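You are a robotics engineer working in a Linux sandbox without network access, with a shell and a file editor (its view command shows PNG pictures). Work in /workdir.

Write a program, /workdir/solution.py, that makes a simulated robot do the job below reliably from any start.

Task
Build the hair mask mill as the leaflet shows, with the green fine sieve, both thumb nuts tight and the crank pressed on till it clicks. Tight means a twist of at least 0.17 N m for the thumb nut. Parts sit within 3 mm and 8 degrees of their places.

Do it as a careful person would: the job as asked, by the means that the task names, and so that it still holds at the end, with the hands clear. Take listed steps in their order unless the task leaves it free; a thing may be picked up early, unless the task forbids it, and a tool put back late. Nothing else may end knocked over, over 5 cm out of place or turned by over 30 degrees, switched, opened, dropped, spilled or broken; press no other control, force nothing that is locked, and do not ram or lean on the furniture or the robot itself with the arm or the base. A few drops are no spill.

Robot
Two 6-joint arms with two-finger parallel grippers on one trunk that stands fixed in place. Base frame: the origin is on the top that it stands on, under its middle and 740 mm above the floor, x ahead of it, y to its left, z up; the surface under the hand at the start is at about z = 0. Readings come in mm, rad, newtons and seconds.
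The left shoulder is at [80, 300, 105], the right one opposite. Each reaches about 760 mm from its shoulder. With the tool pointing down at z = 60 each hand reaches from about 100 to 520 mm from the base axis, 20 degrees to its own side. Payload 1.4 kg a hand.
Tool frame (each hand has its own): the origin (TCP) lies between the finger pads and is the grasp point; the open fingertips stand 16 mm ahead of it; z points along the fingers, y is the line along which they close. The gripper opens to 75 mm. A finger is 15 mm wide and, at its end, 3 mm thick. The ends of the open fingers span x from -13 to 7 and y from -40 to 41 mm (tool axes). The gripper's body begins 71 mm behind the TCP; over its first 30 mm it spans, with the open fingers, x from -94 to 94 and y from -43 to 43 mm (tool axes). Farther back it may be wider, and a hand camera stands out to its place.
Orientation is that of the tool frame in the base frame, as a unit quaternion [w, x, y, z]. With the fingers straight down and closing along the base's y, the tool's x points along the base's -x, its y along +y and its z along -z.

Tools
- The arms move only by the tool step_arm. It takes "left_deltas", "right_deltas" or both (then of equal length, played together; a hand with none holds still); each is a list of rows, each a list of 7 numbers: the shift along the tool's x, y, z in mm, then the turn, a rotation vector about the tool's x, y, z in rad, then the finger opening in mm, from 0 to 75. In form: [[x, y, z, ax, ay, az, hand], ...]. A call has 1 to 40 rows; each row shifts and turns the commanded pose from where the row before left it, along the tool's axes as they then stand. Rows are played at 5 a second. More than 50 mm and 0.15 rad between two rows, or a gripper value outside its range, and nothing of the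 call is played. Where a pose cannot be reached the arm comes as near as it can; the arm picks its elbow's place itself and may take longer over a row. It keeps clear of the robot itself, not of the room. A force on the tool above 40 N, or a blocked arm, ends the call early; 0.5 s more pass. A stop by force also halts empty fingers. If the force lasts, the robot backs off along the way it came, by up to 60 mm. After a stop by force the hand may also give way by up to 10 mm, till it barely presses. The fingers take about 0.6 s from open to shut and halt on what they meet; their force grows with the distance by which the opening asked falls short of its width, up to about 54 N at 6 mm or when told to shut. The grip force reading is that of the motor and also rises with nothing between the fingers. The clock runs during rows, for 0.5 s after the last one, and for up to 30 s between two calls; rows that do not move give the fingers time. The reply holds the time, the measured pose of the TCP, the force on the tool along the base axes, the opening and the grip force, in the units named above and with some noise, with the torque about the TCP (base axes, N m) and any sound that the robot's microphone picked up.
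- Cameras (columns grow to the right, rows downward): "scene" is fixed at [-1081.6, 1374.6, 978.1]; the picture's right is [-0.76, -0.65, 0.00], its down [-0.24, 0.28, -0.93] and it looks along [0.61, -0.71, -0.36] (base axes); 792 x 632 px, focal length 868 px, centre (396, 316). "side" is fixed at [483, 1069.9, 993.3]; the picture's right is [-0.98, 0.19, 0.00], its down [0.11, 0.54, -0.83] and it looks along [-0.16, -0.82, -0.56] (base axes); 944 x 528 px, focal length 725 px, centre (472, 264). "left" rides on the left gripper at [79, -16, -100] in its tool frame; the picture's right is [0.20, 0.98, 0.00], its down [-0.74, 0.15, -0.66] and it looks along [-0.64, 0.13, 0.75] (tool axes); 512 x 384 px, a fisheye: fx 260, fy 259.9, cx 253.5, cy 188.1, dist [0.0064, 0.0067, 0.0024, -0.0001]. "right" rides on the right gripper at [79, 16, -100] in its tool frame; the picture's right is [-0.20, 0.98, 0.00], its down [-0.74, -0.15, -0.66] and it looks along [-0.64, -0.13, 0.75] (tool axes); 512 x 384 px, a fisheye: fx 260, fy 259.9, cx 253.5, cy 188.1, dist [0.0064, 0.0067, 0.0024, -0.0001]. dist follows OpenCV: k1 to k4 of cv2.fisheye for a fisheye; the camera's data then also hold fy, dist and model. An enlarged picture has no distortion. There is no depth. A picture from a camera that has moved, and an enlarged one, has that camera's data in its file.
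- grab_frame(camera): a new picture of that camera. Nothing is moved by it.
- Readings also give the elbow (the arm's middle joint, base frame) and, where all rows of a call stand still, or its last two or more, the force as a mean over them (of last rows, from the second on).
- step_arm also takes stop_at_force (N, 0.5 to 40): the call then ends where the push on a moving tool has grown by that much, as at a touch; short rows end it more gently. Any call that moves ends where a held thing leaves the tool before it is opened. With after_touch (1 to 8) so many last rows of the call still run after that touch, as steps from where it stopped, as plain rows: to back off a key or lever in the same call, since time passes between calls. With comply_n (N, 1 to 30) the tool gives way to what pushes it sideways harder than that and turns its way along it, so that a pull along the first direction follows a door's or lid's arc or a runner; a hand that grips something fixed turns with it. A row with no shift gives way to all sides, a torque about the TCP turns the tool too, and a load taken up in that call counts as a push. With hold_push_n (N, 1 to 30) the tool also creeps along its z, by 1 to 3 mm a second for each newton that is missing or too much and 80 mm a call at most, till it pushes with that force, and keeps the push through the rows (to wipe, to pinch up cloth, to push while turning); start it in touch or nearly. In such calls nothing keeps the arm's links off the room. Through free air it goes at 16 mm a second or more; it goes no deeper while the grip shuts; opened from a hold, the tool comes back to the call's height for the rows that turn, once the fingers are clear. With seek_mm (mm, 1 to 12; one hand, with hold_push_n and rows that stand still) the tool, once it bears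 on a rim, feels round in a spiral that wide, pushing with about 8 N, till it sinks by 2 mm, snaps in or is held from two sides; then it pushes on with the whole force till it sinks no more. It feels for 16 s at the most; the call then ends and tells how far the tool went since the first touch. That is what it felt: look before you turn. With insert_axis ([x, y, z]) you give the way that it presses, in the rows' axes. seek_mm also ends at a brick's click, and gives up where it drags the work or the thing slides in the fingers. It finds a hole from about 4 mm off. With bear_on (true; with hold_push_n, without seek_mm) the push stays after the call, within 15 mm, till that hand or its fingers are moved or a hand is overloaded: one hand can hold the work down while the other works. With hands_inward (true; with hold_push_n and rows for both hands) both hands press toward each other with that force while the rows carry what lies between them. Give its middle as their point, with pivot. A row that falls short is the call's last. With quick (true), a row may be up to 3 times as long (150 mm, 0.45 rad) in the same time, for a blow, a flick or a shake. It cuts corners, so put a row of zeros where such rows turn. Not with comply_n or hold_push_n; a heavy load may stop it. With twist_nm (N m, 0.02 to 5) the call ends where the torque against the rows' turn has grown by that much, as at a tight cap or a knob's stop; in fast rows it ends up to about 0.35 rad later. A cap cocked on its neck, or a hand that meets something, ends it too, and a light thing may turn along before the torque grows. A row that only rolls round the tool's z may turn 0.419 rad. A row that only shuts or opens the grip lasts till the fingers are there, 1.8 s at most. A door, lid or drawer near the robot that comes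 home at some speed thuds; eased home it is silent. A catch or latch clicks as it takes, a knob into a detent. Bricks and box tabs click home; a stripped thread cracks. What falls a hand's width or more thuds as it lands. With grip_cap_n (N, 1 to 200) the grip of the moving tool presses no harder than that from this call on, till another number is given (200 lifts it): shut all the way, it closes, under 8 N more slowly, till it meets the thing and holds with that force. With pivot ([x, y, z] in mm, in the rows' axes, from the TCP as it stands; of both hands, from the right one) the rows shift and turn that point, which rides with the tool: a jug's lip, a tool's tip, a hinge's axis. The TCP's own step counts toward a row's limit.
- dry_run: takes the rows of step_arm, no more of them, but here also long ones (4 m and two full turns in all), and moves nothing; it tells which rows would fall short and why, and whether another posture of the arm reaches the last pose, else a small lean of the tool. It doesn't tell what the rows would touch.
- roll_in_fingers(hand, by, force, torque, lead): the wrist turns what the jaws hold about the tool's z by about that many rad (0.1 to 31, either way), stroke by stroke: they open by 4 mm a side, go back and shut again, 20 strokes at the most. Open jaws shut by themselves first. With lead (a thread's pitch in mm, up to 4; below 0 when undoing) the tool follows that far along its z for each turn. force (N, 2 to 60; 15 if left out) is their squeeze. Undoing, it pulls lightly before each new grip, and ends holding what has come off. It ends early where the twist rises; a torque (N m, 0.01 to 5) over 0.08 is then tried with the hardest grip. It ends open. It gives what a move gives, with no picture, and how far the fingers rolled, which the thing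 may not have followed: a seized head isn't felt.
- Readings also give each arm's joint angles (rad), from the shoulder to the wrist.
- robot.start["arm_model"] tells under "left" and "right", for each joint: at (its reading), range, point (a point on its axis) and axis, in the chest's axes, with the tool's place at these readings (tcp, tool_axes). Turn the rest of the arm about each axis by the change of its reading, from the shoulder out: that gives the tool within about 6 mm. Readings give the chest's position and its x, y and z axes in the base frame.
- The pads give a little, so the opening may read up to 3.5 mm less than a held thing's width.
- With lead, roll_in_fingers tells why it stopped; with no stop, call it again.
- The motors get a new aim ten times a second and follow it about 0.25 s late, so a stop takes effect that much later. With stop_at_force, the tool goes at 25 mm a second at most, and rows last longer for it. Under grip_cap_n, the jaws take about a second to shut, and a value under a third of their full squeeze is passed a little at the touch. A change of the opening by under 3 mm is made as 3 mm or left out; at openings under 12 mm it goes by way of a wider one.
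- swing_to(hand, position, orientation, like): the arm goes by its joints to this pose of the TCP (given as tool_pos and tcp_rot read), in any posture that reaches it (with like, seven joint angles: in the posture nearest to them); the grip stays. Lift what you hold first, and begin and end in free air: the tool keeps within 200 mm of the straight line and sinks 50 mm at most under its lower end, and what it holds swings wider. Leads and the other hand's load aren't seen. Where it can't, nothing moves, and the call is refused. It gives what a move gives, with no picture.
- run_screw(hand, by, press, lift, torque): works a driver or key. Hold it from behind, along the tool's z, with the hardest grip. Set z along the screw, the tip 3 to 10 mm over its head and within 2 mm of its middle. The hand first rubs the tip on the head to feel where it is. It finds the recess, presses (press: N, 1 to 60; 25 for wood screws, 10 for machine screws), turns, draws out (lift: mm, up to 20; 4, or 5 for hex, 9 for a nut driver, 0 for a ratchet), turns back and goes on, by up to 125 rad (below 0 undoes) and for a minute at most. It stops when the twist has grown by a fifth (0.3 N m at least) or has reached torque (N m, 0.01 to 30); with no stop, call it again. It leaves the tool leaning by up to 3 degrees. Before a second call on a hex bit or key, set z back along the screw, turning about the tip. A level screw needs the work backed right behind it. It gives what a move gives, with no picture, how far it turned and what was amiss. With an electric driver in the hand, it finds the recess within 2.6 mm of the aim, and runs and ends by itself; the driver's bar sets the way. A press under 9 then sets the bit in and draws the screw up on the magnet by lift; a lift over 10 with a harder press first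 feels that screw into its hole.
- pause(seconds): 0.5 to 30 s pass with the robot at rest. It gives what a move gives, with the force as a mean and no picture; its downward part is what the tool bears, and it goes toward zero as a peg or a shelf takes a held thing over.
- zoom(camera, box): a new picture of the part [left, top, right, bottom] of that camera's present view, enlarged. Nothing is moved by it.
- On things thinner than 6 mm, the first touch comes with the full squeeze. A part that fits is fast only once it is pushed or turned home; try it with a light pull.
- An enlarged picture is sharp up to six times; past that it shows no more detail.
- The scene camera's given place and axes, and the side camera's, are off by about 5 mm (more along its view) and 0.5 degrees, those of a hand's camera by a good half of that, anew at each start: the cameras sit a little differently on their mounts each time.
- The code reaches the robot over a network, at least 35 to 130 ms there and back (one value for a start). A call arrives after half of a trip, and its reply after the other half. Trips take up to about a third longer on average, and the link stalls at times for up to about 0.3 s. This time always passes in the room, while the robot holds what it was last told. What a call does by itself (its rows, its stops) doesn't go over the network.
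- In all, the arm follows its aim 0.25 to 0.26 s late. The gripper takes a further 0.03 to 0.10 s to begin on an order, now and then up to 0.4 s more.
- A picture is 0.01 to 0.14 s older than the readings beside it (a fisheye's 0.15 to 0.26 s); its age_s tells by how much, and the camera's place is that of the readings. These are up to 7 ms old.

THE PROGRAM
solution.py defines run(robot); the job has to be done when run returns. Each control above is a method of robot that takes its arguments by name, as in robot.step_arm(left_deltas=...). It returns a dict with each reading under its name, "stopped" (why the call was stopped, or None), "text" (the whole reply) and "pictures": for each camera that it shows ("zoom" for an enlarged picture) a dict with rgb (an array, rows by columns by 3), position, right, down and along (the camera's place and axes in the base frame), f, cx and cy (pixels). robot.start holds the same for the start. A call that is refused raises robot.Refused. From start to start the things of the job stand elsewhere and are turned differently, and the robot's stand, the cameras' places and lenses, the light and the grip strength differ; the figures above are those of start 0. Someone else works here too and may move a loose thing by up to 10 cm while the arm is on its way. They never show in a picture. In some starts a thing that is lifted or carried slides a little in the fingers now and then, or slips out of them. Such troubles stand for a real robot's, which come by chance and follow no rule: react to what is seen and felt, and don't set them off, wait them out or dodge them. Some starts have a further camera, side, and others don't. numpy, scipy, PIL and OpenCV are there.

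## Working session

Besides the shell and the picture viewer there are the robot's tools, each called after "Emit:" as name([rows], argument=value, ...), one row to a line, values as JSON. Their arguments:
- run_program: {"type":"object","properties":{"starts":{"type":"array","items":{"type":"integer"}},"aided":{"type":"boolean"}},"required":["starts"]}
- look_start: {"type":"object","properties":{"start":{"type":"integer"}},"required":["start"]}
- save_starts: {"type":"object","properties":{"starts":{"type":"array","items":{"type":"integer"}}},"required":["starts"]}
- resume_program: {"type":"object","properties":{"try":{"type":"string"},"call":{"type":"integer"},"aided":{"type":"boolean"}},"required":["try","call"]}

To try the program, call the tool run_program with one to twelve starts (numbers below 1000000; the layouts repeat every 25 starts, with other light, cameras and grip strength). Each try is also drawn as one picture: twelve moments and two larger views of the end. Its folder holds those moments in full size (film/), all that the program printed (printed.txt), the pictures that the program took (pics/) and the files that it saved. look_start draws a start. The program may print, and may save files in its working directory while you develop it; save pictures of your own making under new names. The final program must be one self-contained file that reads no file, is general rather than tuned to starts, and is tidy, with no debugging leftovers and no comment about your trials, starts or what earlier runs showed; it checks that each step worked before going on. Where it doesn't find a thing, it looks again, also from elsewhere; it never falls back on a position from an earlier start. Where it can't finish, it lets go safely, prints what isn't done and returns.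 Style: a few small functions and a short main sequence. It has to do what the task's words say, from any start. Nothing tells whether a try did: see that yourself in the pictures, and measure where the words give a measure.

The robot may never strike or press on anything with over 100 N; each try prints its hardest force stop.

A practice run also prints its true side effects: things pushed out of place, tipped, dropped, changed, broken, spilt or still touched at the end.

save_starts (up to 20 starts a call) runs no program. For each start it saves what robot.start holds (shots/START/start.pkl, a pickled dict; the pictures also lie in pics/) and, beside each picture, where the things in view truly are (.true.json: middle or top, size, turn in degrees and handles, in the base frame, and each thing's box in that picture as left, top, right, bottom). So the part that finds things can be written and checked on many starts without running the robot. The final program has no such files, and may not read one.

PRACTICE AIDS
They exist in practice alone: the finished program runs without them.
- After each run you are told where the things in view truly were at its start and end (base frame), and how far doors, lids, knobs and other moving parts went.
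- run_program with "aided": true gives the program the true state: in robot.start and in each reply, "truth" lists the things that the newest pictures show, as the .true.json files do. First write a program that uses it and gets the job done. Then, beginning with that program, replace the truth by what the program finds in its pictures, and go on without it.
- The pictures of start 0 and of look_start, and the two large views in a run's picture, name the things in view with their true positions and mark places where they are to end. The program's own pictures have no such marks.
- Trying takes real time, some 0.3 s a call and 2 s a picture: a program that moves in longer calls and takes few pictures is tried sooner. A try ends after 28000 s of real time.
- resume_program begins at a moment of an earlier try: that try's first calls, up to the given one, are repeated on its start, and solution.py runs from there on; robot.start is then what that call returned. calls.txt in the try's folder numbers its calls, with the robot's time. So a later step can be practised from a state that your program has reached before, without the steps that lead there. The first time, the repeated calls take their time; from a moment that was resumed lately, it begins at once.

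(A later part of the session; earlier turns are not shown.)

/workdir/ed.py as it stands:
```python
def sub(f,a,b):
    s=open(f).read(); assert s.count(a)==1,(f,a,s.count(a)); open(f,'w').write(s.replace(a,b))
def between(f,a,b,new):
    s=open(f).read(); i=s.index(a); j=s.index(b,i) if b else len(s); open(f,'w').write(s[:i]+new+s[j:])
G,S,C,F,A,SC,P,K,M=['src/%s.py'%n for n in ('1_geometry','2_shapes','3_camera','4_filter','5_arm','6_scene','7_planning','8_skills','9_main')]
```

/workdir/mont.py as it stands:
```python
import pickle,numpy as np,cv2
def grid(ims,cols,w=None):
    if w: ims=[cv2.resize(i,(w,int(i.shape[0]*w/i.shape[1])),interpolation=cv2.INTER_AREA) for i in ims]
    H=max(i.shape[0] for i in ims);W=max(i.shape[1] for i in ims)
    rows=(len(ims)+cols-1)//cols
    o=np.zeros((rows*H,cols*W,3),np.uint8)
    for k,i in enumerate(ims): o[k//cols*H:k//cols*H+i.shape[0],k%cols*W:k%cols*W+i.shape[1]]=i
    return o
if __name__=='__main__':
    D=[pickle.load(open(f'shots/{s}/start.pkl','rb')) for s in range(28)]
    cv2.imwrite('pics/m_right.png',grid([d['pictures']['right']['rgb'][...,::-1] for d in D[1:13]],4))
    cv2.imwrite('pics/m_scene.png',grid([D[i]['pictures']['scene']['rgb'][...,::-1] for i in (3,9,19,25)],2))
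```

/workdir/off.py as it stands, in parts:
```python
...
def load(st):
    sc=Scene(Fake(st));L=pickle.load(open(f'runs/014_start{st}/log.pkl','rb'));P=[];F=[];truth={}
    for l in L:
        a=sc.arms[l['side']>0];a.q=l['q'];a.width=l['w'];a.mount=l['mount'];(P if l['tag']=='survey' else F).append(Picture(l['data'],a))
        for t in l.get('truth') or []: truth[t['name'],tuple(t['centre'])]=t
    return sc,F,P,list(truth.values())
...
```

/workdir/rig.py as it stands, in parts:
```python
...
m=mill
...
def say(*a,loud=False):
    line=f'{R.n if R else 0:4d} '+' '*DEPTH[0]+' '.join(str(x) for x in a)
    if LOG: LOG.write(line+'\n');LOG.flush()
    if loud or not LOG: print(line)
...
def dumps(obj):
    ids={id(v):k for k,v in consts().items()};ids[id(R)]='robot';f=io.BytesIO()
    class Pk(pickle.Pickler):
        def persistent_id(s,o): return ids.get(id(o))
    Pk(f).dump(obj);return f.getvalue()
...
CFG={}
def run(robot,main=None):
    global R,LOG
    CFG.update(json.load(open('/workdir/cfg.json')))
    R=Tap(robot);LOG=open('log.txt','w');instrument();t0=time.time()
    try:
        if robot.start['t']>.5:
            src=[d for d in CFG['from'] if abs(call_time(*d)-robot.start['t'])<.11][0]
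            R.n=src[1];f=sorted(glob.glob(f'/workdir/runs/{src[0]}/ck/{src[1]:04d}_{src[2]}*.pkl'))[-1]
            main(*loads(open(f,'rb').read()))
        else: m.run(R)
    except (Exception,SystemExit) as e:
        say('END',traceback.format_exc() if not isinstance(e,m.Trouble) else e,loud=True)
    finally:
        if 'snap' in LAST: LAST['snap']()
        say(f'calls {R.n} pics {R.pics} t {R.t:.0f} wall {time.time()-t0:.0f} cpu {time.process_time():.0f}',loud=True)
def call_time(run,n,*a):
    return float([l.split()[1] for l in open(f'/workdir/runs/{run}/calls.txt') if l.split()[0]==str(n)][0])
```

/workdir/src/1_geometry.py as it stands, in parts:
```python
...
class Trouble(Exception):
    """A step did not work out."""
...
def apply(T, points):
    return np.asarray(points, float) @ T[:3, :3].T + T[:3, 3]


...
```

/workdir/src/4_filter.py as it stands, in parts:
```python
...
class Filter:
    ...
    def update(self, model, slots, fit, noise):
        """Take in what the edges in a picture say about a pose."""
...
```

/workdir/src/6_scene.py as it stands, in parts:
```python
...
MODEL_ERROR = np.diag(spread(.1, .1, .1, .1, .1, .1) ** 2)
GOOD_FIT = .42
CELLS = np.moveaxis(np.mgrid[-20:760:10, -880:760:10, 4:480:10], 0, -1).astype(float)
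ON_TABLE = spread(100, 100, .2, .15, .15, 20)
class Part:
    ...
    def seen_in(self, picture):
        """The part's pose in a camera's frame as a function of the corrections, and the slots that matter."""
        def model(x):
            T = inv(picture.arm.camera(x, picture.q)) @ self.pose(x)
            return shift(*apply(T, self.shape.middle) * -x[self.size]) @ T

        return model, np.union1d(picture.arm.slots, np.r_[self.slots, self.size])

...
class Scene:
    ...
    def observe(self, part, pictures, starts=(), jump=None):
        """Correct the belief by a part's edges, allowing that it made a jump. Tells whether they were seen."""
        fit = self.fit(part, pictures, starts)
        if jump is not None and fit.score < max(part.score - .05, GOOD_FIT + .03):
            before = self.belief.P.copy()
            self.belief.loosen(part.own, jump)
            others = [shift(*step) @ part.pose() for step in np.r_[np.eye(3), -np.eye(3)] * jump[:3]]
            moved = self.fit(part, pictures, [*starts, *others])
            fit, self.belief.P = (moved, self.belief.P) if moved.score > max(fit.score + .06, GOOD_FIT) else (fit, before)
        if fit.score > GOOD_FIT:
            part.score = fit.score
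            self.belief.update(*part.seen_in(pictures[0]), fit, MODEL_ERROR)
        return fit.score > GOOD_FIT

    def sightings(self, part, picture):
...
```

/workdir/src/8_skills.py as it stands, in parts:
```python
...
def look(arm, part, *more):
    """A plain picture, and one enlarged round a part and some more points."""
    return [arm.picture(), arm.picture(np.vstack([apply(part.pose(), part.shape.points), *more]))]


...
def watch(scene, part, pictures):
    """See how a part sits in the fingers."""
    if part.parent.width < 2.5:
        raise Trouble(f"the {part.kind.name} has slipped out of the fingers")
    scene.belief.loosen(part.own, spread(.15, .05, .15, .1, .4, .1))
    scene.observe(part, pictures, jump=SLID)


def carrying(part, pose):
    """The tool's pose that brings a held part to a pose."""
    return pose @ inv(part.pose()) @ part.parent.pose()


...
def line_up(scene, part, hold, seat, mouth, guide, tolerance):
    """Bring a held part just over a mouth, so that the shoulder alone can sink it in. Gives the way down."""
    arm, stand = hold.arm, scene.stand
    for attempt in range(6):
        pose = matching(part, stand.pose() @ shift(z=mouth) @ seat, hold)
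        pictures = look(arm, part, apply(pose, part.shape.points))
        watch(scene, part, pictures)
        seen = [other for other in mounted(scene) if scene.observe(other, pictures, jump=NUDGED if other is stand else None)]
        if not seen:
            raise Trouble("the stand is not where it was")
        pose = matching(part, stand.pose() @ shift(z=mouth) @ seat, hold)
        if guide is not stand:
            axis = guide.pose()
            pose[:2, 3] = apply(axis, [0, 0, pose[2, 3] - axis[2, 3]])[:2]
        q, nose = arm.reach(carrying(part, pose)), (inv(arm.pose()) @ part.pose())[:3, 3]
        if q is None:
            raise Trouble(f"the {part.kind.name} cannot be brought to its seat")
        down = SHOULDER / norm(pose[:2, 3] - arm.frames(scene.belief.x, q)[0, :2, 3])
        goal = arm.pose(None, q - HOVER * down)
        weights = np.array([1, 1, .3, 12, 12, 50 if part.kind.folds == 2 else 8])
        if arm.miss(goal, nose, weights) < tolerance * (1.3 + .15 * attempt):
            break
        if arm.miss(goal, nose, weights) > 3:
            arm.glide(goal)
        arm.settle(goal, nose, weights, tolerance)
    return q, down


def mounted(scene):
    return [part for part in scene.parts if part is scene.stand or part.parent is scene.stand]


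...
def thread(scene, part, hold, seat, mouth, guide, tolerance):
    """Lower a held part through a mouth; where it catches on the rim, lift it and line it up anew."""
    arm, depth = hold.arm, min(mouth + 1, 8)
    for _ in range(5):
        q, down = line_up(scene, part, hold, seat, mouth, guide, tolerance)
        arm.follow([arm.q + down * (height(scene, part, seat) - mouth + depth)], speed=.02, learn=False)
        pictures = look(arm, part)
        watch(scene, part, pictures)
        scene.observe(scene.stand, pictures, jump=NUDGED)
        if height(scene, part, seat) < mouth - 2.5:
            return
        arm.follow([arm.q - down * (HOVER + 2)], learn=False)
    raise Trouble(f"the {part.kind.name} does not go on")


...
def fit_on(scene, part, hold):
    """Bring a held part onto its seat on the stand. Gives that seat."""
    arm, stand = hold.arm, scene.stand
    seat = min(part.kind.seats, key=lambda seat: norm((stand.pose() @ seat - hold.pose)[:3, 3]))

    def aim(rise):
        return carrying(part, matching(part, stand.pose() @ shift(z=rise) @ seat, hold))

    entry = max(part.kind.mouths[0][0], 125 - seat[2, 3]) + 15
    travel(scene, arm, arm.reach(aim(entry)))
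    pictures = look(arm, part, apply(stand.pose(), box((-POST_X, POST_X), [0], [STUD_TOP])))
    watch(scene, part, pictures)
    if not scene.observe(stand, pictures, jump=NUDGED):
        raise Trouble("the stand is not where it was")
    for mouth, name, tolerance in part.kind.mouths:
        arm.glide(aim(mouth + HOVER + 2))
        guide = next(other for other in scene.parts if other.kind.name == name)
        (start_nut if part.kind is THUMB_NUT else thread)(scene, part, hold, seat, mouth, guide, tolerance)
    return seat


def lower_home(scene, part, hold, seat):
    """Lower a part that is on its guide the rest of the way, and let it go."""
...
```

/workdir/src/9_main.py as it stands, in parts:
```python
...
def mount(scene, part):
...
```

```bash
cd /workdir && tail -90 runs/017_start22/log.txt | cut -c1-220; ls runs/017_start22 runs/017_start22/ck | head -80
```

```text
 127    obs cup True [0.66] move [ 0.2 -0.  -0.1] [ 0.  -0.   0.5] 0.1s
 127    obs hopper False [0.41] move [0. 0. 0.] [0. 0. 0.] 0.1s
 127    rel fine sieve [-1.1 -0.5 16.6  0.9  0.5  0. ] true [232.0, -101.0, 106.0] y-76.0 t1
 128    follow right [ 0.94 -0.28  2.14  0.86 -0.23  0.33] err [ 0.1 -0.  -0.1  0.  -0.   0. ] F [-1.1, -1.8, 1.6]
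 130    obs fine sieve False [0.14, 0.41] move [0. 0. 0.] [0. 0. 0.] 0.3s
 130    obs stand True [0.61] move [0.1 0.1 0.1] [0. 0. 0.] 0.2s
 130    rel fine sieve [-0.7  0.   5.3  3.  -1.2 -0. ] true [232.0, -102.0, 95.0] y-76.0 t3
 130  LOWER_HOME fine sieve true [232.0, -102.0, 95.0] y-76.0 t3
 130   rel fine sieve [-0.7  0.   5.3  3.  -1.2 -0. ] true [232.0, -102.0, 95.0] y-76.0 t3
 131   follow right [ 0.94 -0.27  2.17  0.83 -0.23  0.33] err [-0.  -0.1 -0.5  0.5 -0.1  0. ] F [0.0, 0.6, 7.4]
 133   grip 25.6 -> 25.7 0.2
 134   follow right [ 0.93 -0.28  2.06  0.95 -0.23  0.33] err [-0.  -0.1  0.7 -0.6 -0.  -0. ] F [0.6, 0.8, -4.4]
 136   obs stand True [0.62] move [-0.5  0.4  0. ] [ 0.1  0.  -0. ] 0.2s
 136   obs fine sieve True [0.5, 0.5] move [0.1 0.5 0.3] [-0.1  0.5 -0. ] 0.4s
 136   rel fine sieve [-0.6 -0.3  0.3 -0.1  0.5 -0. ] true [232.0, -102.0, 90.0] y-76.0 t0
 136 MOUNT paddle t=234 cpu=33
 136  plan paddle right z[-0.  0. -1.] y[-0.72  0.69  0.  ] at [  82. -175.    0.] c0.6 -> right z[ 0.  0. -1.] y[-0.51  0.86  0.  ] at [234. -99.  80.] c1.1 0.9s
 136  PICK paddle true [80.0, -174.0, 36.0] y162.0 t0
 136   route 3 0.4s
 137   follow right [ 1.24 -0.41  2.23  1.34 -0.03  0.45] err [0.2 0.4 0.1 0.2 0.1 0.4] F [0.8, -0.6, 2.3]
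 139   obs paddle True [0.43, 0.44] move [-0.7 -1.5 -1.4] [ 0.1  0.3 -0.4] 0.3s
 140     !! step_arm ["right hand out of reach, approached as far as the arm can: row 6 (row 6: the arm would meet the robot's body; short by 3.0 mm and 0.0 rad)", "right joints allow a turn about the tool's z of: [0.0, 
 141    TROUBLE in send the right arm was stopped: out of reach
 142  follow right [ 1.24 -0.61  2.36  1.22 -0.03  0.46] err [-0.3 -0.   0.1 -0.2  0.4 -0.4] F [2.7, 1.2, -0.6]
 142  plan paddle left z[-0.12 -0.48 -0.87] y[ 0.97 -0.25 -0.  ] at [  81. -175.    0.] c0.9 -> left z[-0.24 -0.43 -0.87] y[ 0.87 -0.49  0.  ] at [234. -98.  80.] c0.9 0.9s
 142  PICK paddle true [80.0, -174.0, 36.0] y162.0 t0
 142   route 3 0.5s
 143   follow right [ 0.   -0.6   1.95  1.3   0.    0.  ] err [-0.3  0.1 -0.8 -0.1  0.1 -0.1] F [-1.4, 0.3, -2.8]
 143   route 3 0.6s
 144   follow left [-1.47  0.46  1.37  0.81 -0.23  0.29] err [-0.6 -0.5  0.1 -0.5  0.1  0.2] F [-1.2, 6.4, -1.7]
 146   obs paddle True [0.47] move [ 0.9  1.5 -1.2] [ 0.1  0.1 -0.1] 0.0s
 147   follow left [-1.47  0.49  1.55  0.6  -0.24  0.29] err [-0.  -0.3 -0.   0.  -0.  -0.1] F [-1.0, -0.3, 4.0]
 149   obs paddle True [0.45] move [ 0.3 -0.8 -0.5] [ 0.  -0.1 -0.1] 0.1s
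 150   follow left [-1.47  0.5   1.56  0.58 -0.24  0.3 ] err [-0.1  0.   0.   0.   0.1 -0. ] F [-1.0, 0.7, 2.2]
 150   settle 0.49 -> 0.49 in 0
 152   grip 0 -> 16.2 31.4
 153   follow left [-1.47  0.48  1.51  0.65 -0.24  0.29] err [ 0.1  0.9  0.1  0.1 -0.1  0.1] F [-0.6, 0.6, -3.8]
 155   obs paddle True [0.44, 0.46] move [-0.1  0.5 -1.3] [-0.3  0.1 -0.5] 0.3s
 155  FIT_ON paddle true [80.0, -172.0, 47.0] y162.0 t1
 155   route 3 0.5s
 156   follow left [-1.04  0.5   0.99  1.37 -0.51  0.96] err [-0.1 -0.6  0.  -0.2  0.2  0.1] F [-4.1, 4.4, -2.7]
 158   obs paddle True [0.53] move [ 0.1 -0.  -0.4] [-0.   0.3 -0.1] 0.1s
 158   obs stand True [0.46, 0.48] move [ 0.3 -1.8 -1.1] [-0.1  0.1 -0. ] 1.1s
 159   follow left [-1.04  0.47  1.17  1.23 -0.51  0.96] err [-0.1  1.   0.2 -0.1  0.1 -0.1] F [4.6, -8.5, 2.9]
 159   THREAD paddle true [232.0, -101.0, 135.0] y147.0 t2
 161    obs paddle True [0.45, 0.51] move [-0.  -0.  -0.2] [ 0.   0.2 -0.1] 0.3s
 161    obs stand True [0.61] move [ 0.2  1.3 -0.5] [ 0.1 -0.3  0.1] 0.1s
 161    obs cup True [0.81] move [ 0. -0. -0.] [-0. -0.  0.] 0.0s
 161    obs hopper True [0.42] move [-0.5  0.2 -0.3] [-0.   0.2 -0. ] 0.1s
 161    obs fine sieve True [0.55] move [-0.9  0.7  0.3] [-0.  -0.2  0.1] 0.1s
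 167    settle 2.62 -> 0.22 in 6
 169    obs paddle True [0.48] move [-0.  -0.  -0.1] [ 0.  0. -0.] 0.1s
 169    obs stand True [0.6] move [-0.  -0.3  0.1] [-0.1  0.  -0. ] 0.1s
 169    obs cup True [0.79] move [ 0.  -0.   0.1] [ 0. -0. -0.] 0.1s
 169    obs hopper True [0.45] move [-0.2  0.2 -0.2] [ 0.   0.1 -0. ] 0.1s
 169    obs fine sieve True [0.6] move [-0.1 -0.   0.2] [-0. -0. -0.] 0.1s
 169    rel paddle [-0.4  0.3 27.6  0.1  0.2 -0.7] true [232.0, -101.0, 144.0] y147.0 t0
 170    follow left [-1.04  0.49  1.17  1.22 -0.51  0.97] err [-0.1 -0.1 -0.   0.   0.1 -0. ] F [-2.0, 2.5, 0.3]
 172    obs paddle True [0.48] move [-0.  -0.  -0.2] [ 0.   0.2 -0. ] 0.1s
 172    obs stand True [0.61] move [-0.  -0.4  0.1] [-0.1  0.1 -0. ] 0.1s
 172    rel paddle [-0.5  0.5 16.7  1.3 -0.5 -0.8] true [233.0, -102.0, 133.0] y147.0 t2
 172  LOWER_HOME paddle true [233.0, -102.0, 133.0] y147.0 t2
 172   rel paddle [-0.5  0.5 16.7  1.3 -0.5 -0.8] true [233.0, -102.0, 133.0] y147.0 t2
 173   follow left [-1.04  0.48  1.26  1.15 -0.51  0.97] err [ 0.  -0.1 -0.4  0.5 -0.  -0. ] F [5.1, -7.7, 5.7]
 175   grip 34 -> 34.0 0.0
 176   follow left [-1.04  0.55  0.89  1.45 -0.51  0.97] err [ 0.   0.2 -0.3  0.4  0.   0.1] F [-6.9, 8.6, -7.0]
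 178   obs stand True [0.6] move [-0.6 -0.9 -0.2] [-0.1  0.1 -0.1] 0.2s
 178   obs paddle True [0.42, 0.44] move [-1.2  0.6 -0.4] [ 0.  -0.  -0.9] 0.4s
 178   rel paddle [-0.4  1.   0.2  0.1 -0.  -0.8] true [232.0, -100.0, 116.0] y146.0 t0
 178 MOUNT bridge bar t=293 cpu=42
 178  plan bridge bar left z[ 0.29 -0.18 -0.94] y[0.54 0.84 0.  ] at [340.  72.   0.] c0.2 -> left z[ 0.   -0.34 -0.94] y[1. 0. 0.] at [235. -98. 120.] c0.4 0.1s
 178  PICK bridge bar true [338.0, 66.0, 5.0] y147.0 t0
 178   route 3 0.6s
 179   follow left [-0.67  0.23  1.91  0.66 -0.03 -0.11] err [ 0.   0.3  0.2 -0.2  0.1 -0.2] F [-1.8, 1.1, 2.4]
 181   obs bridge bar True [0.78, 0.78] move [0.8 0.8 0. ] [ 0.2 -0.1  0.2] 0.3s
 182   follow left [-0.67  0.25  1.95  0.6  -0.03 -0.11] err [ 0.   0.  -0.1  0.1 -0.2  0.2] F [-0.2, -0.6, 2.7]
 184   obs bridge bar True [0.79] move [ 0.3  0.3 -0. ] [ 0.2 -0.  -0. ] 0.0s
 185   follow left [-0.67  0.26  1.96  0.58 -0.03 -0.11] err [-0.1  0.  -0.2  0.1  0.2 -0. ] F [0.6, 0.6, 3.5]
 185   settle 0.63 -> 0.63 in 0
 187   grip 0 -> 23.3 34.0
 188   follow left [-0.67  0.23  1.91  0.66 -0.03 -0.11] err [-0.   0.7  0.1  0.2  0.  -0.1] F [-1.0, -0.1, -5.2]
 190   obs bridge bar True [0.75] move [ 0.1  0.6 -0.8] [ 0.8  0.1 -0. ] 0.1s
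 190  FIT_ON bridge bar true [337.0, 69.0, 20.0] y147.0 t1
 190   route 3 0.5s
 191   follow left [-1.11  0.57  0.82  1.44 -0.23  0.42] err [ 0.1 -0.8  0.4 -0.4 -0.1 -0. ] F [-3.8, 8.0, -5.3]
 193   obs bridge bar True [0.77] move [ 0. -0. -0.] [ 0.3 -0.   0. ] 0.1s
 193   obs stand False [0.42, 0.43] move [0. 0. 0.] [0. 0. 0.] 1.3s
 193  TROUBLE in fit_on the stand is not where it was
 193 END the stand is not where it was
 193 calls 193 pics 90 t 312 wall 576 cpu 46
runs/017_start22:
calls.txt
ck
film
film.png
log.txt
nudges.txt
ov
pics
printed.txt
solution.py

runs/017_start22/ck:
0038_mount1.pkl
0038_pick.pkl
0041_look.pkl
0044_look.pkl
0050_fit_on.pkl
0050_look.pkl
0053_look.pkl
0054_thread.pkl
0056_look.pkl
0060_look.pkl
0063_look.pkl
0063_lower_home.pkl
0068_look.pkl
0068_mount2.pkl
0068_pick.pkl
0071_look.pkl
0074_look.pkl
0080_fit_on.pkl
0080_look.pkl
0083_look.pkl
0084_thread.pkl
0086_look.pkl
0094_look.pkl
0097_look.pkl
0097_lower_home.pkl
0103_look.pkl
0103_mount3.pkl
0103_pick.pkl
0107_look.pkl
0110_look.pkl
0116_fit_on.pkl
0116_look.pkl
0120_look.pkl
0121_thread.pkl
0123_look.pkl
0127_look.pkl
0130_look.pkl
0130_lower_home.pkl
0136_look.pkl
0136_mount4.pkl
0136_pick.pkl
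0139_look.pkl
0142_pick.pkl
0146_look.pkl
0149_look.pkl
0155_fit_on.pkl
0155_look.pkl
0158_look.pkl
0159_thread.pkl
0161_look.pkl
0169_look.pkl
0172_look.pkl
0172_lower_home.pkl
0178_look.pkl
0178_mount5.pkl
0178_pick.pkl
0181_look.pkl
0184_look.pkl
0190_fit_on.pkl
0190_look.pkl
0193_look.pkl
```

View /workdir/pics/leaf.png

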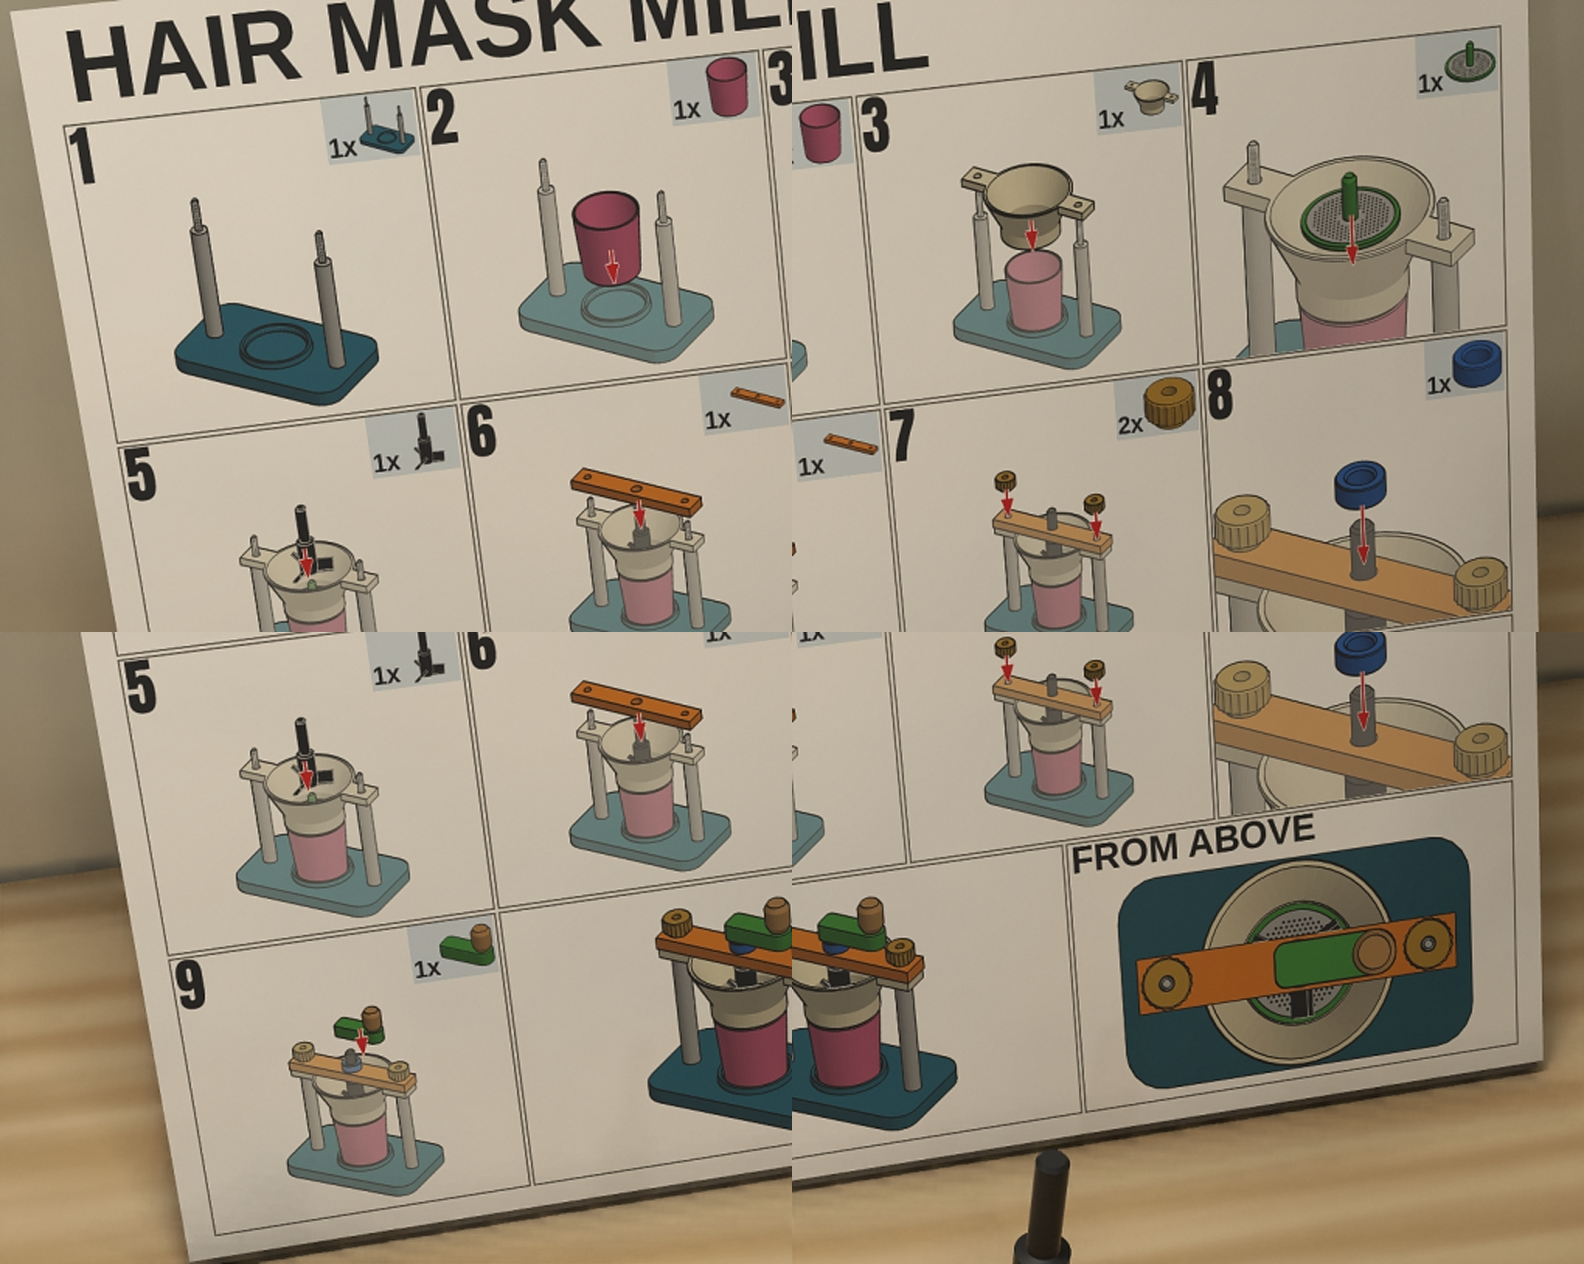

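```bash
cd /workdir && cp -r src bak/src_ctx5_start && cat > /tmp/e.py <<'EOF'
from ed import *
sub(SC,"GOOD_FIT = .42\n","FAIR_FIT, GOOD_FIT = .33, .42\n")
sub(SC,"""        if fit.score > GOOD_FIT:
            part.score = fit.score
            self.belief.update(*part.seen_in(pictures[0]), fit, MODEL_ERROR)
        return fit.score > GOOD_FIT
""","""        if fit.score > FAIR_FIT:
            part.score = fit.score
            self.belief.update(*part.seen_in(pictures[0]), fit, MODEL_ERROR)
        return fit.score > FAIR_FIT
""")
sub(K,"""        pictures = look(arm, part, apply(pose, part.shape.points))
        watch(scene, part, pictures)
        seen = [other for other in mounted(scene) if scene.observe(other, pictures, jump=NUDGED if other is stand else None)]
        if not seen:
            raise Trouble("the stand is not where it was")
""","""        pictures = look(arm, part, apply(pose, part.shape.points))
        watch(scene, part, pictures)
        watch_stand(scene, pictures)
""")
sub(K,"""    if not scene.observe(stand, pictures, jump=NUDGED):
        raise Trouble("the stand is not where it was")
    for mouth""","""    watch_stand(scene, pictures)
    for mouth""")
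sub(K,"""def carrying(part, pose):""","""def watch_stand(scene, pictures):
    \"\"\"See where the stand is, by itself and by what is on it.\"\"\"
    if not any([scene.observe(part, pictures, jump=NUDGED if part is scene.stand else None) for part in mounted(scene)]):
        raise Trouble("the stand is not where it was")


def carrying(part, pose):""")
sub(K,"""        scene.observe(scene.stand, pictures, jump=NUDGED)
        if height""","""        watch_stand(scene, pictures)
        if height""")
sub(K,"""    scene.observe(scene.stand, pictures, jump=NUDGED)
    if not scene.observe(part""","""    scene.observe(scene.stand, pictures, jump=NUDGED)
    if not scene.observe(part""")
EOF
python /tmp/e.py 2>&1 || PYTHONPATH=. python /tmp/e.py
cat > exp.py <<'EOF'
import rig
from rig import m,say
import numpy as np
def main(scene,part,hold):
    seat=m.fit_on(scene,part,hold)
    m.lower_home(scene,part,hold,seat)
    for p in scene.parts[scene.parts.index(part)+1:]:
        m.mount(scene,p)
EOF
cat > solution.py <<'EOF'
import sys;sys.path.insert(0,'/workdir')
import rig,exp
def run(robot): rig.run(robot,exp.main)
EOF
echo '{"from":[["017_start22",190,"fit_on"]],"keep":1}' > cfg.json; sed -n 186,194p runs/017_start22/calls.txt | cut -c1-150; grep -n "FAIR_FIT\|watch_stand" src/*.py
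```

```text
186 303.2 s step_arm
187 305.3 s step_arm
188 306.9 s step_arm
189 306.9 s grab_frame
190 307.1 s zoom
191 312.0 s step_arm
192 312.0 s grab_frame
193 312.1 s zoom
src/6_scene.py:4:FAIR_FIT, GOOD_FIT = .33, .42
src/6_scene.py:151:        if fit.score > FAIR_FIT:
src/6_scene.py:154:        return fit.score > FAIR_FIT
src/8_skills.py:110:def watch_stand(scene, pictures):
src/8_skills.py:153:        watch_stand(scene, pictures)
src/8_skills.py:189:        watch_stand(scene, pictures)
src/8_skills.py:213:    watch_stand(scene, pictures)
```

```bash
cd /workdir && python - <<'EOF'
from ed import *
sub('rig.py',"""        if robot.start['t']>.5:
            src=[d for d in CFG['from'] if abs(call_time(*d)-robot.start['t'])<.11][0]
""","""        if robot.start.get('t',1)>.5:
            say('resumed',list(robot.start),robot.start.get('t'))
            src=min(CFG['from'],key=lambda d:abs(call_time(*d)-robot.start.get('t',0)))
""")
EOF
```

```text
(no output)
```

Emit:
resume_program(try="017_start22", call=190, aided=true)

```text
start 22: the program ran to its end; ended at 374 s after 57 calls; force stops 0; side effects: mill nut0 is still touched; picture: runs/018_start22/film.png
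truly, at the start (base frame, mm): catch cup middle [215.0, -436.0, 29.0], turned 176.0 degrees; mill hopper middle [291.0, -298.0, 23.0], turned -15.0 degrees; fine sieve middle [55.0, -477.0, 13.0], turned 107.0 degrees; mill paddle middle [80.0, -174.0, 36.0], turned 162.0 degrees; bridge bar middle [338.0, 66.0, 5.0], turned 147.0 degrees; spacer ring middle [382.0, -408.0, 5.0], turned -160.0 degrees; thumb nut middle [327.0, -61.0, 7.0], turned 177.0 degrees; thumb nut middle [216.0, 41.0, 7.0], turned -21.0 degrees; crank middle [105.0, 43.0, 10.0], turned 103.0 degrees; red comb row middle [311.0, 297.0, 21.0], turned -90.0 degrees; yellow comb row middle [311.0, 261.0, 21.0], turned -90.0 degrees; blue comb row middle [311.0, 333.0, 21.0], turned -90.0 degrees; leaflet middle [533.0, -222.0, 133.0], turned -90.0 degrees; leaflet middle [533.0, 368.0, 133.0], turned -90.0 degrees; green comb row middle [311.0, 369.0, 21.0], turned -90.0 degrees; thumb screw middle [296.0, 198.0, 16.0], turned -90.0 degrees
truly, at the end (base frame, mm): catch cup middle [231.0, -102.0, 43.0], turned -72.0 degrees; mill hopper middle [230.0, -102.0, 97.0], turned 90.0 degrees; fine sieve middle [230.0, -103.0, 90.0], turned -75.0 degrees; mill paddle middle [233.0, -100.0, 116.0], turned 146.0 degrees; bridge bar middle [231.0, -103.0, 125.0], turned 90.0 degrees; spacer ring middle [382.0, -408.0, 5.0], turned -160.0 degrees; thumb nut middle [229.0, -163.0, 151.0], turned 139.0 degrees; thumb nut middle [216.0, 41.0, 7.0], turned -21.0 degrees; crank middle [105.0, 43.0, 10.0], turned 103.0 degrees; mill stand middle [231.0, -102.0, 70.0], turned -90.0 degrees; coarse sieve middle [166.0, -252.0, 13.0], turned -90.0 degrees; brush back middle [191.0, 312.0, 16.0], turned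 -90.0 degrees; red comb row middle [311.0, 297.0, 21.0], turned -90.0 degrees; blue comb row middle [311.0, 333.0, 21.0], turned -90.0 degrees; yellow comb row middle [311.0, 261.0, 21.0], turned -90.0 degrees; green comb row middle [311.0, 369.0, 21.0], turned -90.0 degrees
 247    END Traceback (most recent call last):
  File "/workdir/rig.py", line 122, in run
    main(*loads(open(f,'rb').read()))
    ~~~~^^^^^^^^^^^^^^^^^^^^^^^^^^^^^
  File "/workdir/exp.py", line 8, in main
    m.mount(scene,p)
    ~~~~~~~^^^^^^^^^
  File "/workdir/rig.py", line 52, in g
    try: r=f(*a,**k)
           ~^^^^^^^^
  File "/workdir/src/9_main.py", line 17, in mount
    seat = fit_on(scene, part, second)
  File "/workdir/rig.py", line 52, in g
    try: r=f(*a,**k)
           ~^^^^^^^^
  File "/workdir/src/8_skills.py", line 217, in fit_on
    (start_nut if part.kind is THUMB_NUT else thread)(scene, part, hold, seat, mouth, guide, tolerance)
    ~~~~~~~~~~~~~~~~~~~~~~~~~~~~~~~~~~~~~~~~~~~~~~~~~^^^^^^^^^^^^^^^^^^^^^^^^^^^^^^^^^^^^^^^^^^^^^^^^^^
  File "/workdir/rig.py", line 52, in g
    try: r=f(*a,**k)
           ~^^^^^^^^
  File "/workdir/src/8_skills.py", line 198, in start_nut
    raise SystemExit
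SystemExit

 247    calls 247 pics 28 t 374 wall 168 cpu 15
```

```bash
cd /workdir && cut -c1-200 runs/018_start22/log.txt | head -100; ls runs/018_start22/ov; head -3 runs/018_start22/calls.txt; tail -3 runs/018_start22/calls.txt; cat ov.py
```

```text
   0 resumed ['stopped', 'text', 't', 'left_tool_pos', 'left_tcp_rot', 'left_wrist_force', 'left_torque', 'left_gripper_width', 'left_grip_force', 'left_joint angles', 'left_elbow', 'right_tool_pos', 
 190 FIT_ON bridge bar true [337.0, 69.0, 20.0] y147.0 t1
 190  route 3 0.5s
 191  follow left [-1.11  0.57  0.82  1.44 -0.23  0.42] err [ 0.1 -0.2  0.2 -0.2 -0.2  0. ] F [-1.3, 3.8, -2.3]
 193  obs bridge bar True [0.78] move [ 0. -0. -0.] [0.3 0.  0. ] 0.1s
 193  obs stand True [0.42, 0.44] move [-2.4  0.   0. ] [-0.1 -0.  -0.1] 1.0s
 193  obs cup True [0.67] move [-0.  -0.1 -0.2] [ 0.1  0.  -0.4] 0.0s
 193  obs hopper True [0.62] move [-0.9 -0.2  0.3] [-0.3  0.  -0. ] 0.1s
 193  obs fine sieve True [0.5] move [-0.1  0.1  0.2] [-0. -0. -0.] 0.1s
 193  obs paddle False [0.2] move [0. 0. 0.] [0. 0. 0.] 0.0s
 194  follow left [-1.12  0.55  0.9   1.38 -0.23  0.41] err [ 0.3  0.7 -0.1  0.2 -0.  -0.2] F [6.0, -10.0, 6.6]
 194  THREAD bridge bar true [232.0, -102.0, 157.0] y90.0 t1
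 196   obs bridge bar True [0.77] move [-0.   0.  -0.1] [ 0.2  0.  -0. ] 0.1s
 196   obs stand True [0.44, 0.5] move [-0.3  0.8  0. ] [ 0.  -0.1  0. ] 1.1s
 196   obs cup True [0.76] move [-0.1  0.1  0.1] [ 0.  -0.   0.3] 0.1s
 196   obs hopper True [0.57] move [-0.2 -0.  -0.4] [-0.1  0.   0.1] 0.1s
 196   obs fine sieve True [0.51] move [0.  0.  0.1] [-0. -0. -0.] 0.1s
 196   obs paddle True [0.46] move [-0.2  0.   0.1] [-0.  -0.2 -0.2] 0.1s
 197   follow left [-1.12  0.52  0.94  1.35 -0.24  0.41] err [ 0.1  0.2  0.3 -0.1  0.1  0.1] F [5.7, -8.7, 5.0]
 202   settle 1.41 -> 0.67 in 5
 204   obs bridge bar True [0.78] move [-0.  0. -0.] [0.1 0.  0. ] 0.1s
 204   obs stand True [0.47] move [ 0.9  0.2 -0.3] [ 0.  -0.   0.1] 0.2s
 204   obs cup True [0.8] move [-0.   0.1  0. ] [ 0.  -0.  -0.2] 0.1s
 204   obs hopper True [0.58] move [-0.2 -0.1  0.1] [-0.1 -0.   0. ] 0.1s
 204   obs fine sieve True [0.51] move [-0.   0.   0.1] [-0. -0. -0.] 0.1s
 204   obs paddle False [0.2] move [0. 0. 0.] [0. 0. 0.] 0.1s
 204   rel bridge bar [-0.2 -2.4 36.2 -0.1 -0.7 -0.2] true [228.0, -102.0, 161.0] y90.0 t2
 205   follow left [-1.11  0.55  0.95  1.35 -0.25  0.41] err [-0.1  0.  -0.  -0.   0.1  0. ] F [-2.2, 4.5, -3.4]
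 207   obs bridge bar True [0.78] move [-0.   0.  -0.1] [0.1 0.  0. ] 0.1s
 207   obs stand True [0.44, 0.5] move [-0.2 -0.1  0.1] [-0.  0. -0.] 1.1s
 207   obs cup True [0.75] move [-0.1  0.1  0.1] [ 0.  -0.  -0.3] 0.0s
 207   obs hopper True [0.56] move [-0.2 -0.1  0.2] [-0. -0. -0.] 0.1s
 207   obs fine sieve True [0.48] move [-0.  0. -0.] [-0.  0.  0.] 0.1s
 207   obs paddle False [0.3] move [0. 0. 0.] [0. 0. 0.] 0.0s
 207   rel bridge bar [ 1.  -1.9 24.4 -0.7  0.8 -0.2] true [229.0, -104.0, 149.0] y90.0 t2
 208  follow left [-1.11  0.52  0.98  1.32 -0.24  0.41] err [ 0.1  0.2  0.4 -0.4  0.1  0. ] F [4.9, -10.0, 4.2]
 208  THREAD bridge bar true [230.0, -103.0, 147.0] y90.0 t1
 210   obs bridge bar True [0.78] move [-0.  0. -0.] [ 0.1 -0.1 -0. ] 0.1s
 210   obs stand True [0.49] move [ 2.   1.1 -0.4] [ 0.2 -0.1  0.1] 0.1s
 210   obs cup True [0.8] move [-0.   0.1  0.1] [ 0.  -0.  -0.1] 0.0s
 210   obs hopper True [0.56] move [-0.  -0.  -0.2] [0. 0. 0.] 0.1s
 210   obs fine sieve True [0.52] move [-0.  0.  0.] [-0.  0.  0.] 0.1s
 210   obs paddle False [0.25] move [0. 0. 0.] [0. 0. 0.] 0.0s
 212   settle 1.23 -> 0.72 in 2
 214   obs bridge bar True [0.78] move [-0.  0. -0.] [ 0.1 -0.1 -0. ] 0.1s
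 214   obs stand True [0.46] move [-0.8 -0.3  0. ] [-0.1  0.  -0.1] 0.1s
 214   obs cup True [0.78] move [-0.   0.1  0. ] [ 0.  -0.  -0.2] 0.0s
 214   obs hopper True [0.56] move [-0.1 -0.2  0.2] [-0. -0. -0.] 0.1s
 214   obs fine sieve True [0.53] move [-0.  0. -0.] [-0.  0.  0.] 0.1s
 214   obs paddle False [0.27] move [0. 0. 0.] [0. 0. 0.] 0.0s
 214   rel bridge bar [-0.1  0.5 26.2  0.6 -0.2  0.1] true [231.0, -102.0, 151.0] y90.0 t1
 215   follow left [-1.11  0.55  0.99  1.31 -0.23  0.41] err [-0.1 -0.4  0.1  0.1 -0.   0. ] F [-2.4, 3.8, 0.1]
 217   obs bridge bar True [0.77] move [-0.  0. -0.] [ 0.  0. -0.] 0.1s
 217   obs stand True [0.46] move [-0.3 -0.  -0. ] [-0. -0. -0.] 0.2s
 217   obs cup True [0.76] move [-0.1  0.   0. ] [ 0.  -0.  -0.3] 0.1s
 217   obs hopper True [0.57] move [-0.1 -0.2  0.3] [-0. -0. -0.] 0.1s
 217   obs fine sieve True [0.5] move [-0. -0. -0.] [-0.  0.  0.] 0.1s
 217   obs paddle False [0.22] move [0. 0. 0.] [0. 0. 0.] 0.0s
 217   rel bridge bar [ 0.3  0.7 14.9 -0.1  1.3  0. ] true [231.0, -103.0, 139.0] y90.0 t2
 217 LOWER_HOME bridge bar true [231.0, -103.0, 139.0] y90.0 t2
 217  rel bridge bar [ 0.3  0.7 14.9 -0.1  1.3  0. ] true [231.0, -103.0, 139.0] y90.0 t2
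 218  follow left [-1.11  0.53  1.08  1.24 -0.23  0.41] err [ 0.1 -0.1 -0.7  0.6 -0.  -0.1] F [5.1, -9.5, 5.2]
 220  grip 42 -> 42.3 0.1
 221  follow left [-1.11  0.56  0.94  1.35 -0.23  0.41] err [-0.1 -0.8  0.4 -0.6  0.   0.1] F [-4.4, 7.5, -5.6]
 223  obs stand True [0.52] move [ 0.1 -0.  -0.4] [-0.  -0.   0.2] 0.2s
 223  obs bridge bar True [0.82] move [-0.1  0.7  0.2] [ 0.2  0.4 -0.2] 0.1s
 223  rel bridge bar [ 0.6  0.1  0.3  0.1  0.4 -0.2] true [231.0, -103.0, 125.0] y90.0 t0
 223 MOUNT thumb nut t=341 cpu=9
 223  plan thumb nut right z[ 0.02  0.17 -0.98] y[-0.99  0.13 -0.  ] at [329. -56.  -0.] c1.0 -> right z[ 0.12  0.12 -0.98] y[-0.71  0.7  -0.  ] at [ 234. -158.  130.] c0.9 1.0s
 223  PICK thumb nut true [327.0, -61.0, 7.0] y177.0 t0
 223   route 3 0.5s
 224   follow left [ 0.   -0.6   1.95  1.3   0.    0.  ] err [-0.2 -0.9 -0.5  0.2  0.4 -0.1] F [0.7, -1.0, 3.7]
 224   route 3 0.5s
 225   follow right [ 0.76  0.39  1.67  0.98  0.08 -0.67] err [ 0.2 -0.7 -0.1 -0.5  0.1 -0.2] F [-4.7, -4.4, 0.1]
 227   obs thumb nut True [0.69, 0.7] move [-0.   0.9 -0.2] [-0.  -0.2  0.1] 0.2s
 228   follow right [ 0.76  0.41  1.71  0.91  0.08 -0.67] err [-0.1 -0.6  0.2 -0.1 -0.1 -0. ] F [-0.8, 0.4, 2.5]
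 230   obs thumb nut True [0.68] move [-1.9 -0.6 -0.5] [-0.1  0.   0.8] 0.0s
 231   follow right [ 0.76  0.41  1.73  0.89  0.08 -0.67] err [ 0.1 -0.4  0.4 -0.2  0.  -0. ] F [-0.7, 0.0, 2.1]
 231   settle 1.15 -> 1.15 in 0
 233   grip 0 -> 21.8 33.3
 234   follow right [ 0.76  0.39  1.69  0.96  0.08 -0.67] err [ 0.   1.2  0.5 -0.3 -0.  -0. ] F [-0.5, 0.0, -4.6]
 236   obs thumb nut True [0.68] move [-0.   0.2 -0.1] [ 0.1 -0.7 -0. ] 0.1s
 236  FIT_ON thumb nut true [323.0, -63.0, 17.0] y177.0 t1
 236   route 3 0.5s
 237   follow right [ 0.69 -0.15  1.74  1.4  -0.01 -0.09] err [ 0.   0.3  0.   0.2 -0.3  0.2] F [-0.2, 0.8, 1.3]
 239   obs thumb nut True [0.66] move [-0. -0.  0.] [-0.1  0.1 -0. ] 0.0s
 239   obs stand True [0.55] move [-2.2 -0.4  0.3] [ 0.1 -0.2 -0.2] 0.2s
 239   obs cup True [0.74] move [ 0.   0.1 -0.2] [ 0.  -0.1 -0.7] 0.1s
 239   obs hopper True [0.58] move [-0.1 -0.2 -0.4] [-0.1 -0.1 -0.2] 0.1s
 239   obs fine sieve True [0.49] move [-0.1 -0.4  0.3] [ 0.1  0.  -0.1] 0.1s
 239   obs paddle True [0.4] move [-0.4 -0.1 -0.1] [ 0.3 -0.1 -0. ] 0.0s
 239   obs bridge bar True [0.74] move [-0.2 -0.   0.1] [ 0.1 -0.2  0.1] 0.1s
 240   follow right [ 0.68 -0.16  1.79  1.37 -0.01 -0.1 ] err [ 0.1  0.2 -0.1  0.1  0.   0.2] F [2.6, 5.2, 4.0]
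 240   START_NUT thumb nut true [230.0, -162.0, 153.0] y139.0 t1
 242    obs thumb nut True [0.65] move [-0. -0. -0.] [-0. -0. -0.] 0.0s
 242    obs stand True [0.54] move [-0.   0.3  0. ] [0.1 0.  0. ] 0.1s
 242    obs cup True [0.74] move [ 0.1  0.2 -0.1] [ 0.  0. -0.] 0.0s
 242    obs hopper True [0.62] move [-0.  -0.2 -0. ] [-0.  -0.  -0.1] 0.1s
 242    obs fine sieve True [0.38] move [-0.  -0.   0.1] [ 0. -0. -0.] 0.1s
 242    obs paddle True [0.39] move [-0.1  0.1  0. ] [ 0.1 -0.  -0. ] 0.0s
0193.jpg
0196.jpg
0204.jpg
0207.jpg
0210.jpg
0214.jpg
0217.jpg
0223.jpg
0227.jpg
0230.jpg
0236.jpg
0239.jpg
0242.jpg
0247.jpg
1 0.8 s swing_to
2 1.5 s swing_to
3 5.1 s step_arm
245 373.9 s step_arm
246 373.9 s grab_frame
247 374.0 s zoom
import sys,cv2,glob,numpy as np
from mont import grid
run=glob.glob('runs/'+sys.argv[1]+'*')[0];fs=sorted(glob.glob(run+'/ov/*.jpg'));ims=[]
z=sys.argv[2]=='z'
for n in sys.argv[3:]:
    f=min(fs,key=lambda f:abs(int(f[-8:-4])-int(n)));im=cv2.imread(f);im=im[:,-512:].copy() if z else im
    cv2.putText(im,f[-8:-4],(5,20),0,.6,(255,0,0),2);ims.append(im)
cv2.imwrite('pics/a.png',grid(ims,3 if z else 1 if len(ims)<3 else 2))
```

```bash
cd /workdir && tail -14 runs/018_start22/log.txt | cut -c1-200 | head -12;  python ov.py 018 w 204 247; grep -n "nut" shots/22/pics/*true.json | head -0; python - <<'EOF'
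import json,glob
f=glob.glob('/workdir/shots/22/pics/*scene.true.json')
d=json.load(open(f[0]));print(json.dumps([t for t in (d if isinstance(d,list) else d.get('things',d)) if 'nut' in t['name'] or 'stand' in t['name'] or 'crank' in t['name']],indent=0)[:1500])
EOF
```

```text
  File "/workdir/rig.py", line 52, in g
    try: r=f(*a,**k)
           ~^^^^^^^^
  File "/workdir/src/8_skills.py", line 217, in fit_on
    (start_nut if part.kind is THUMB_NUT else thread)(scene, part, hold, seat, mouth, guide, tolerance)
    ~~~~~~~~~~~~~~~~~~~~~~~~~~~~~~~~~~~~~~~~~~~~~~~~~^^^^^^^^^^^^^^^^^^^^^^^^^^^^^^^^^^^^^^^^^^^^^^^^^^
  File "/workdir/rig.py", line 52, in g
    try: r=f(*a,**k)
           ~^^^^^^^^
  File "/workdir/src/8_skills.py", line 198, in start_nut
    raise SystemExit
SystemExit
[
{
"name": "thumb nut",
"centre": [
327.0,
-61.0,
7.0
],
"size": [
23.0,
23.0,
14.0
],
"yaw": 177.0,
"tilt": 0,
"foot_top_z": [
0.0,
14.0
],
"box": [
337,
338,
344,
345
]
},
{
"name": "thumb nut",
"centre": [
216.0,
41.0,
7.0
],
"size": [
23.0,
23.0,
14.0
],
"yaw": -21.0,
"tilt": 0,
"foot_top_z": [
0.0,
14.0
],
"box": [
328,
365,
336,
372
]
},
{
"name": "crank",
"centre": [
105.0,
43.0,
10.0
],
"size": [
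56.0,
20.0,
38.0
],
"yaw": 103.0,
"tilt": 90,
"foot_top_z": [
0.0,
20.0
],
"box": [
341,
380,
362,
394
]
}
]
```

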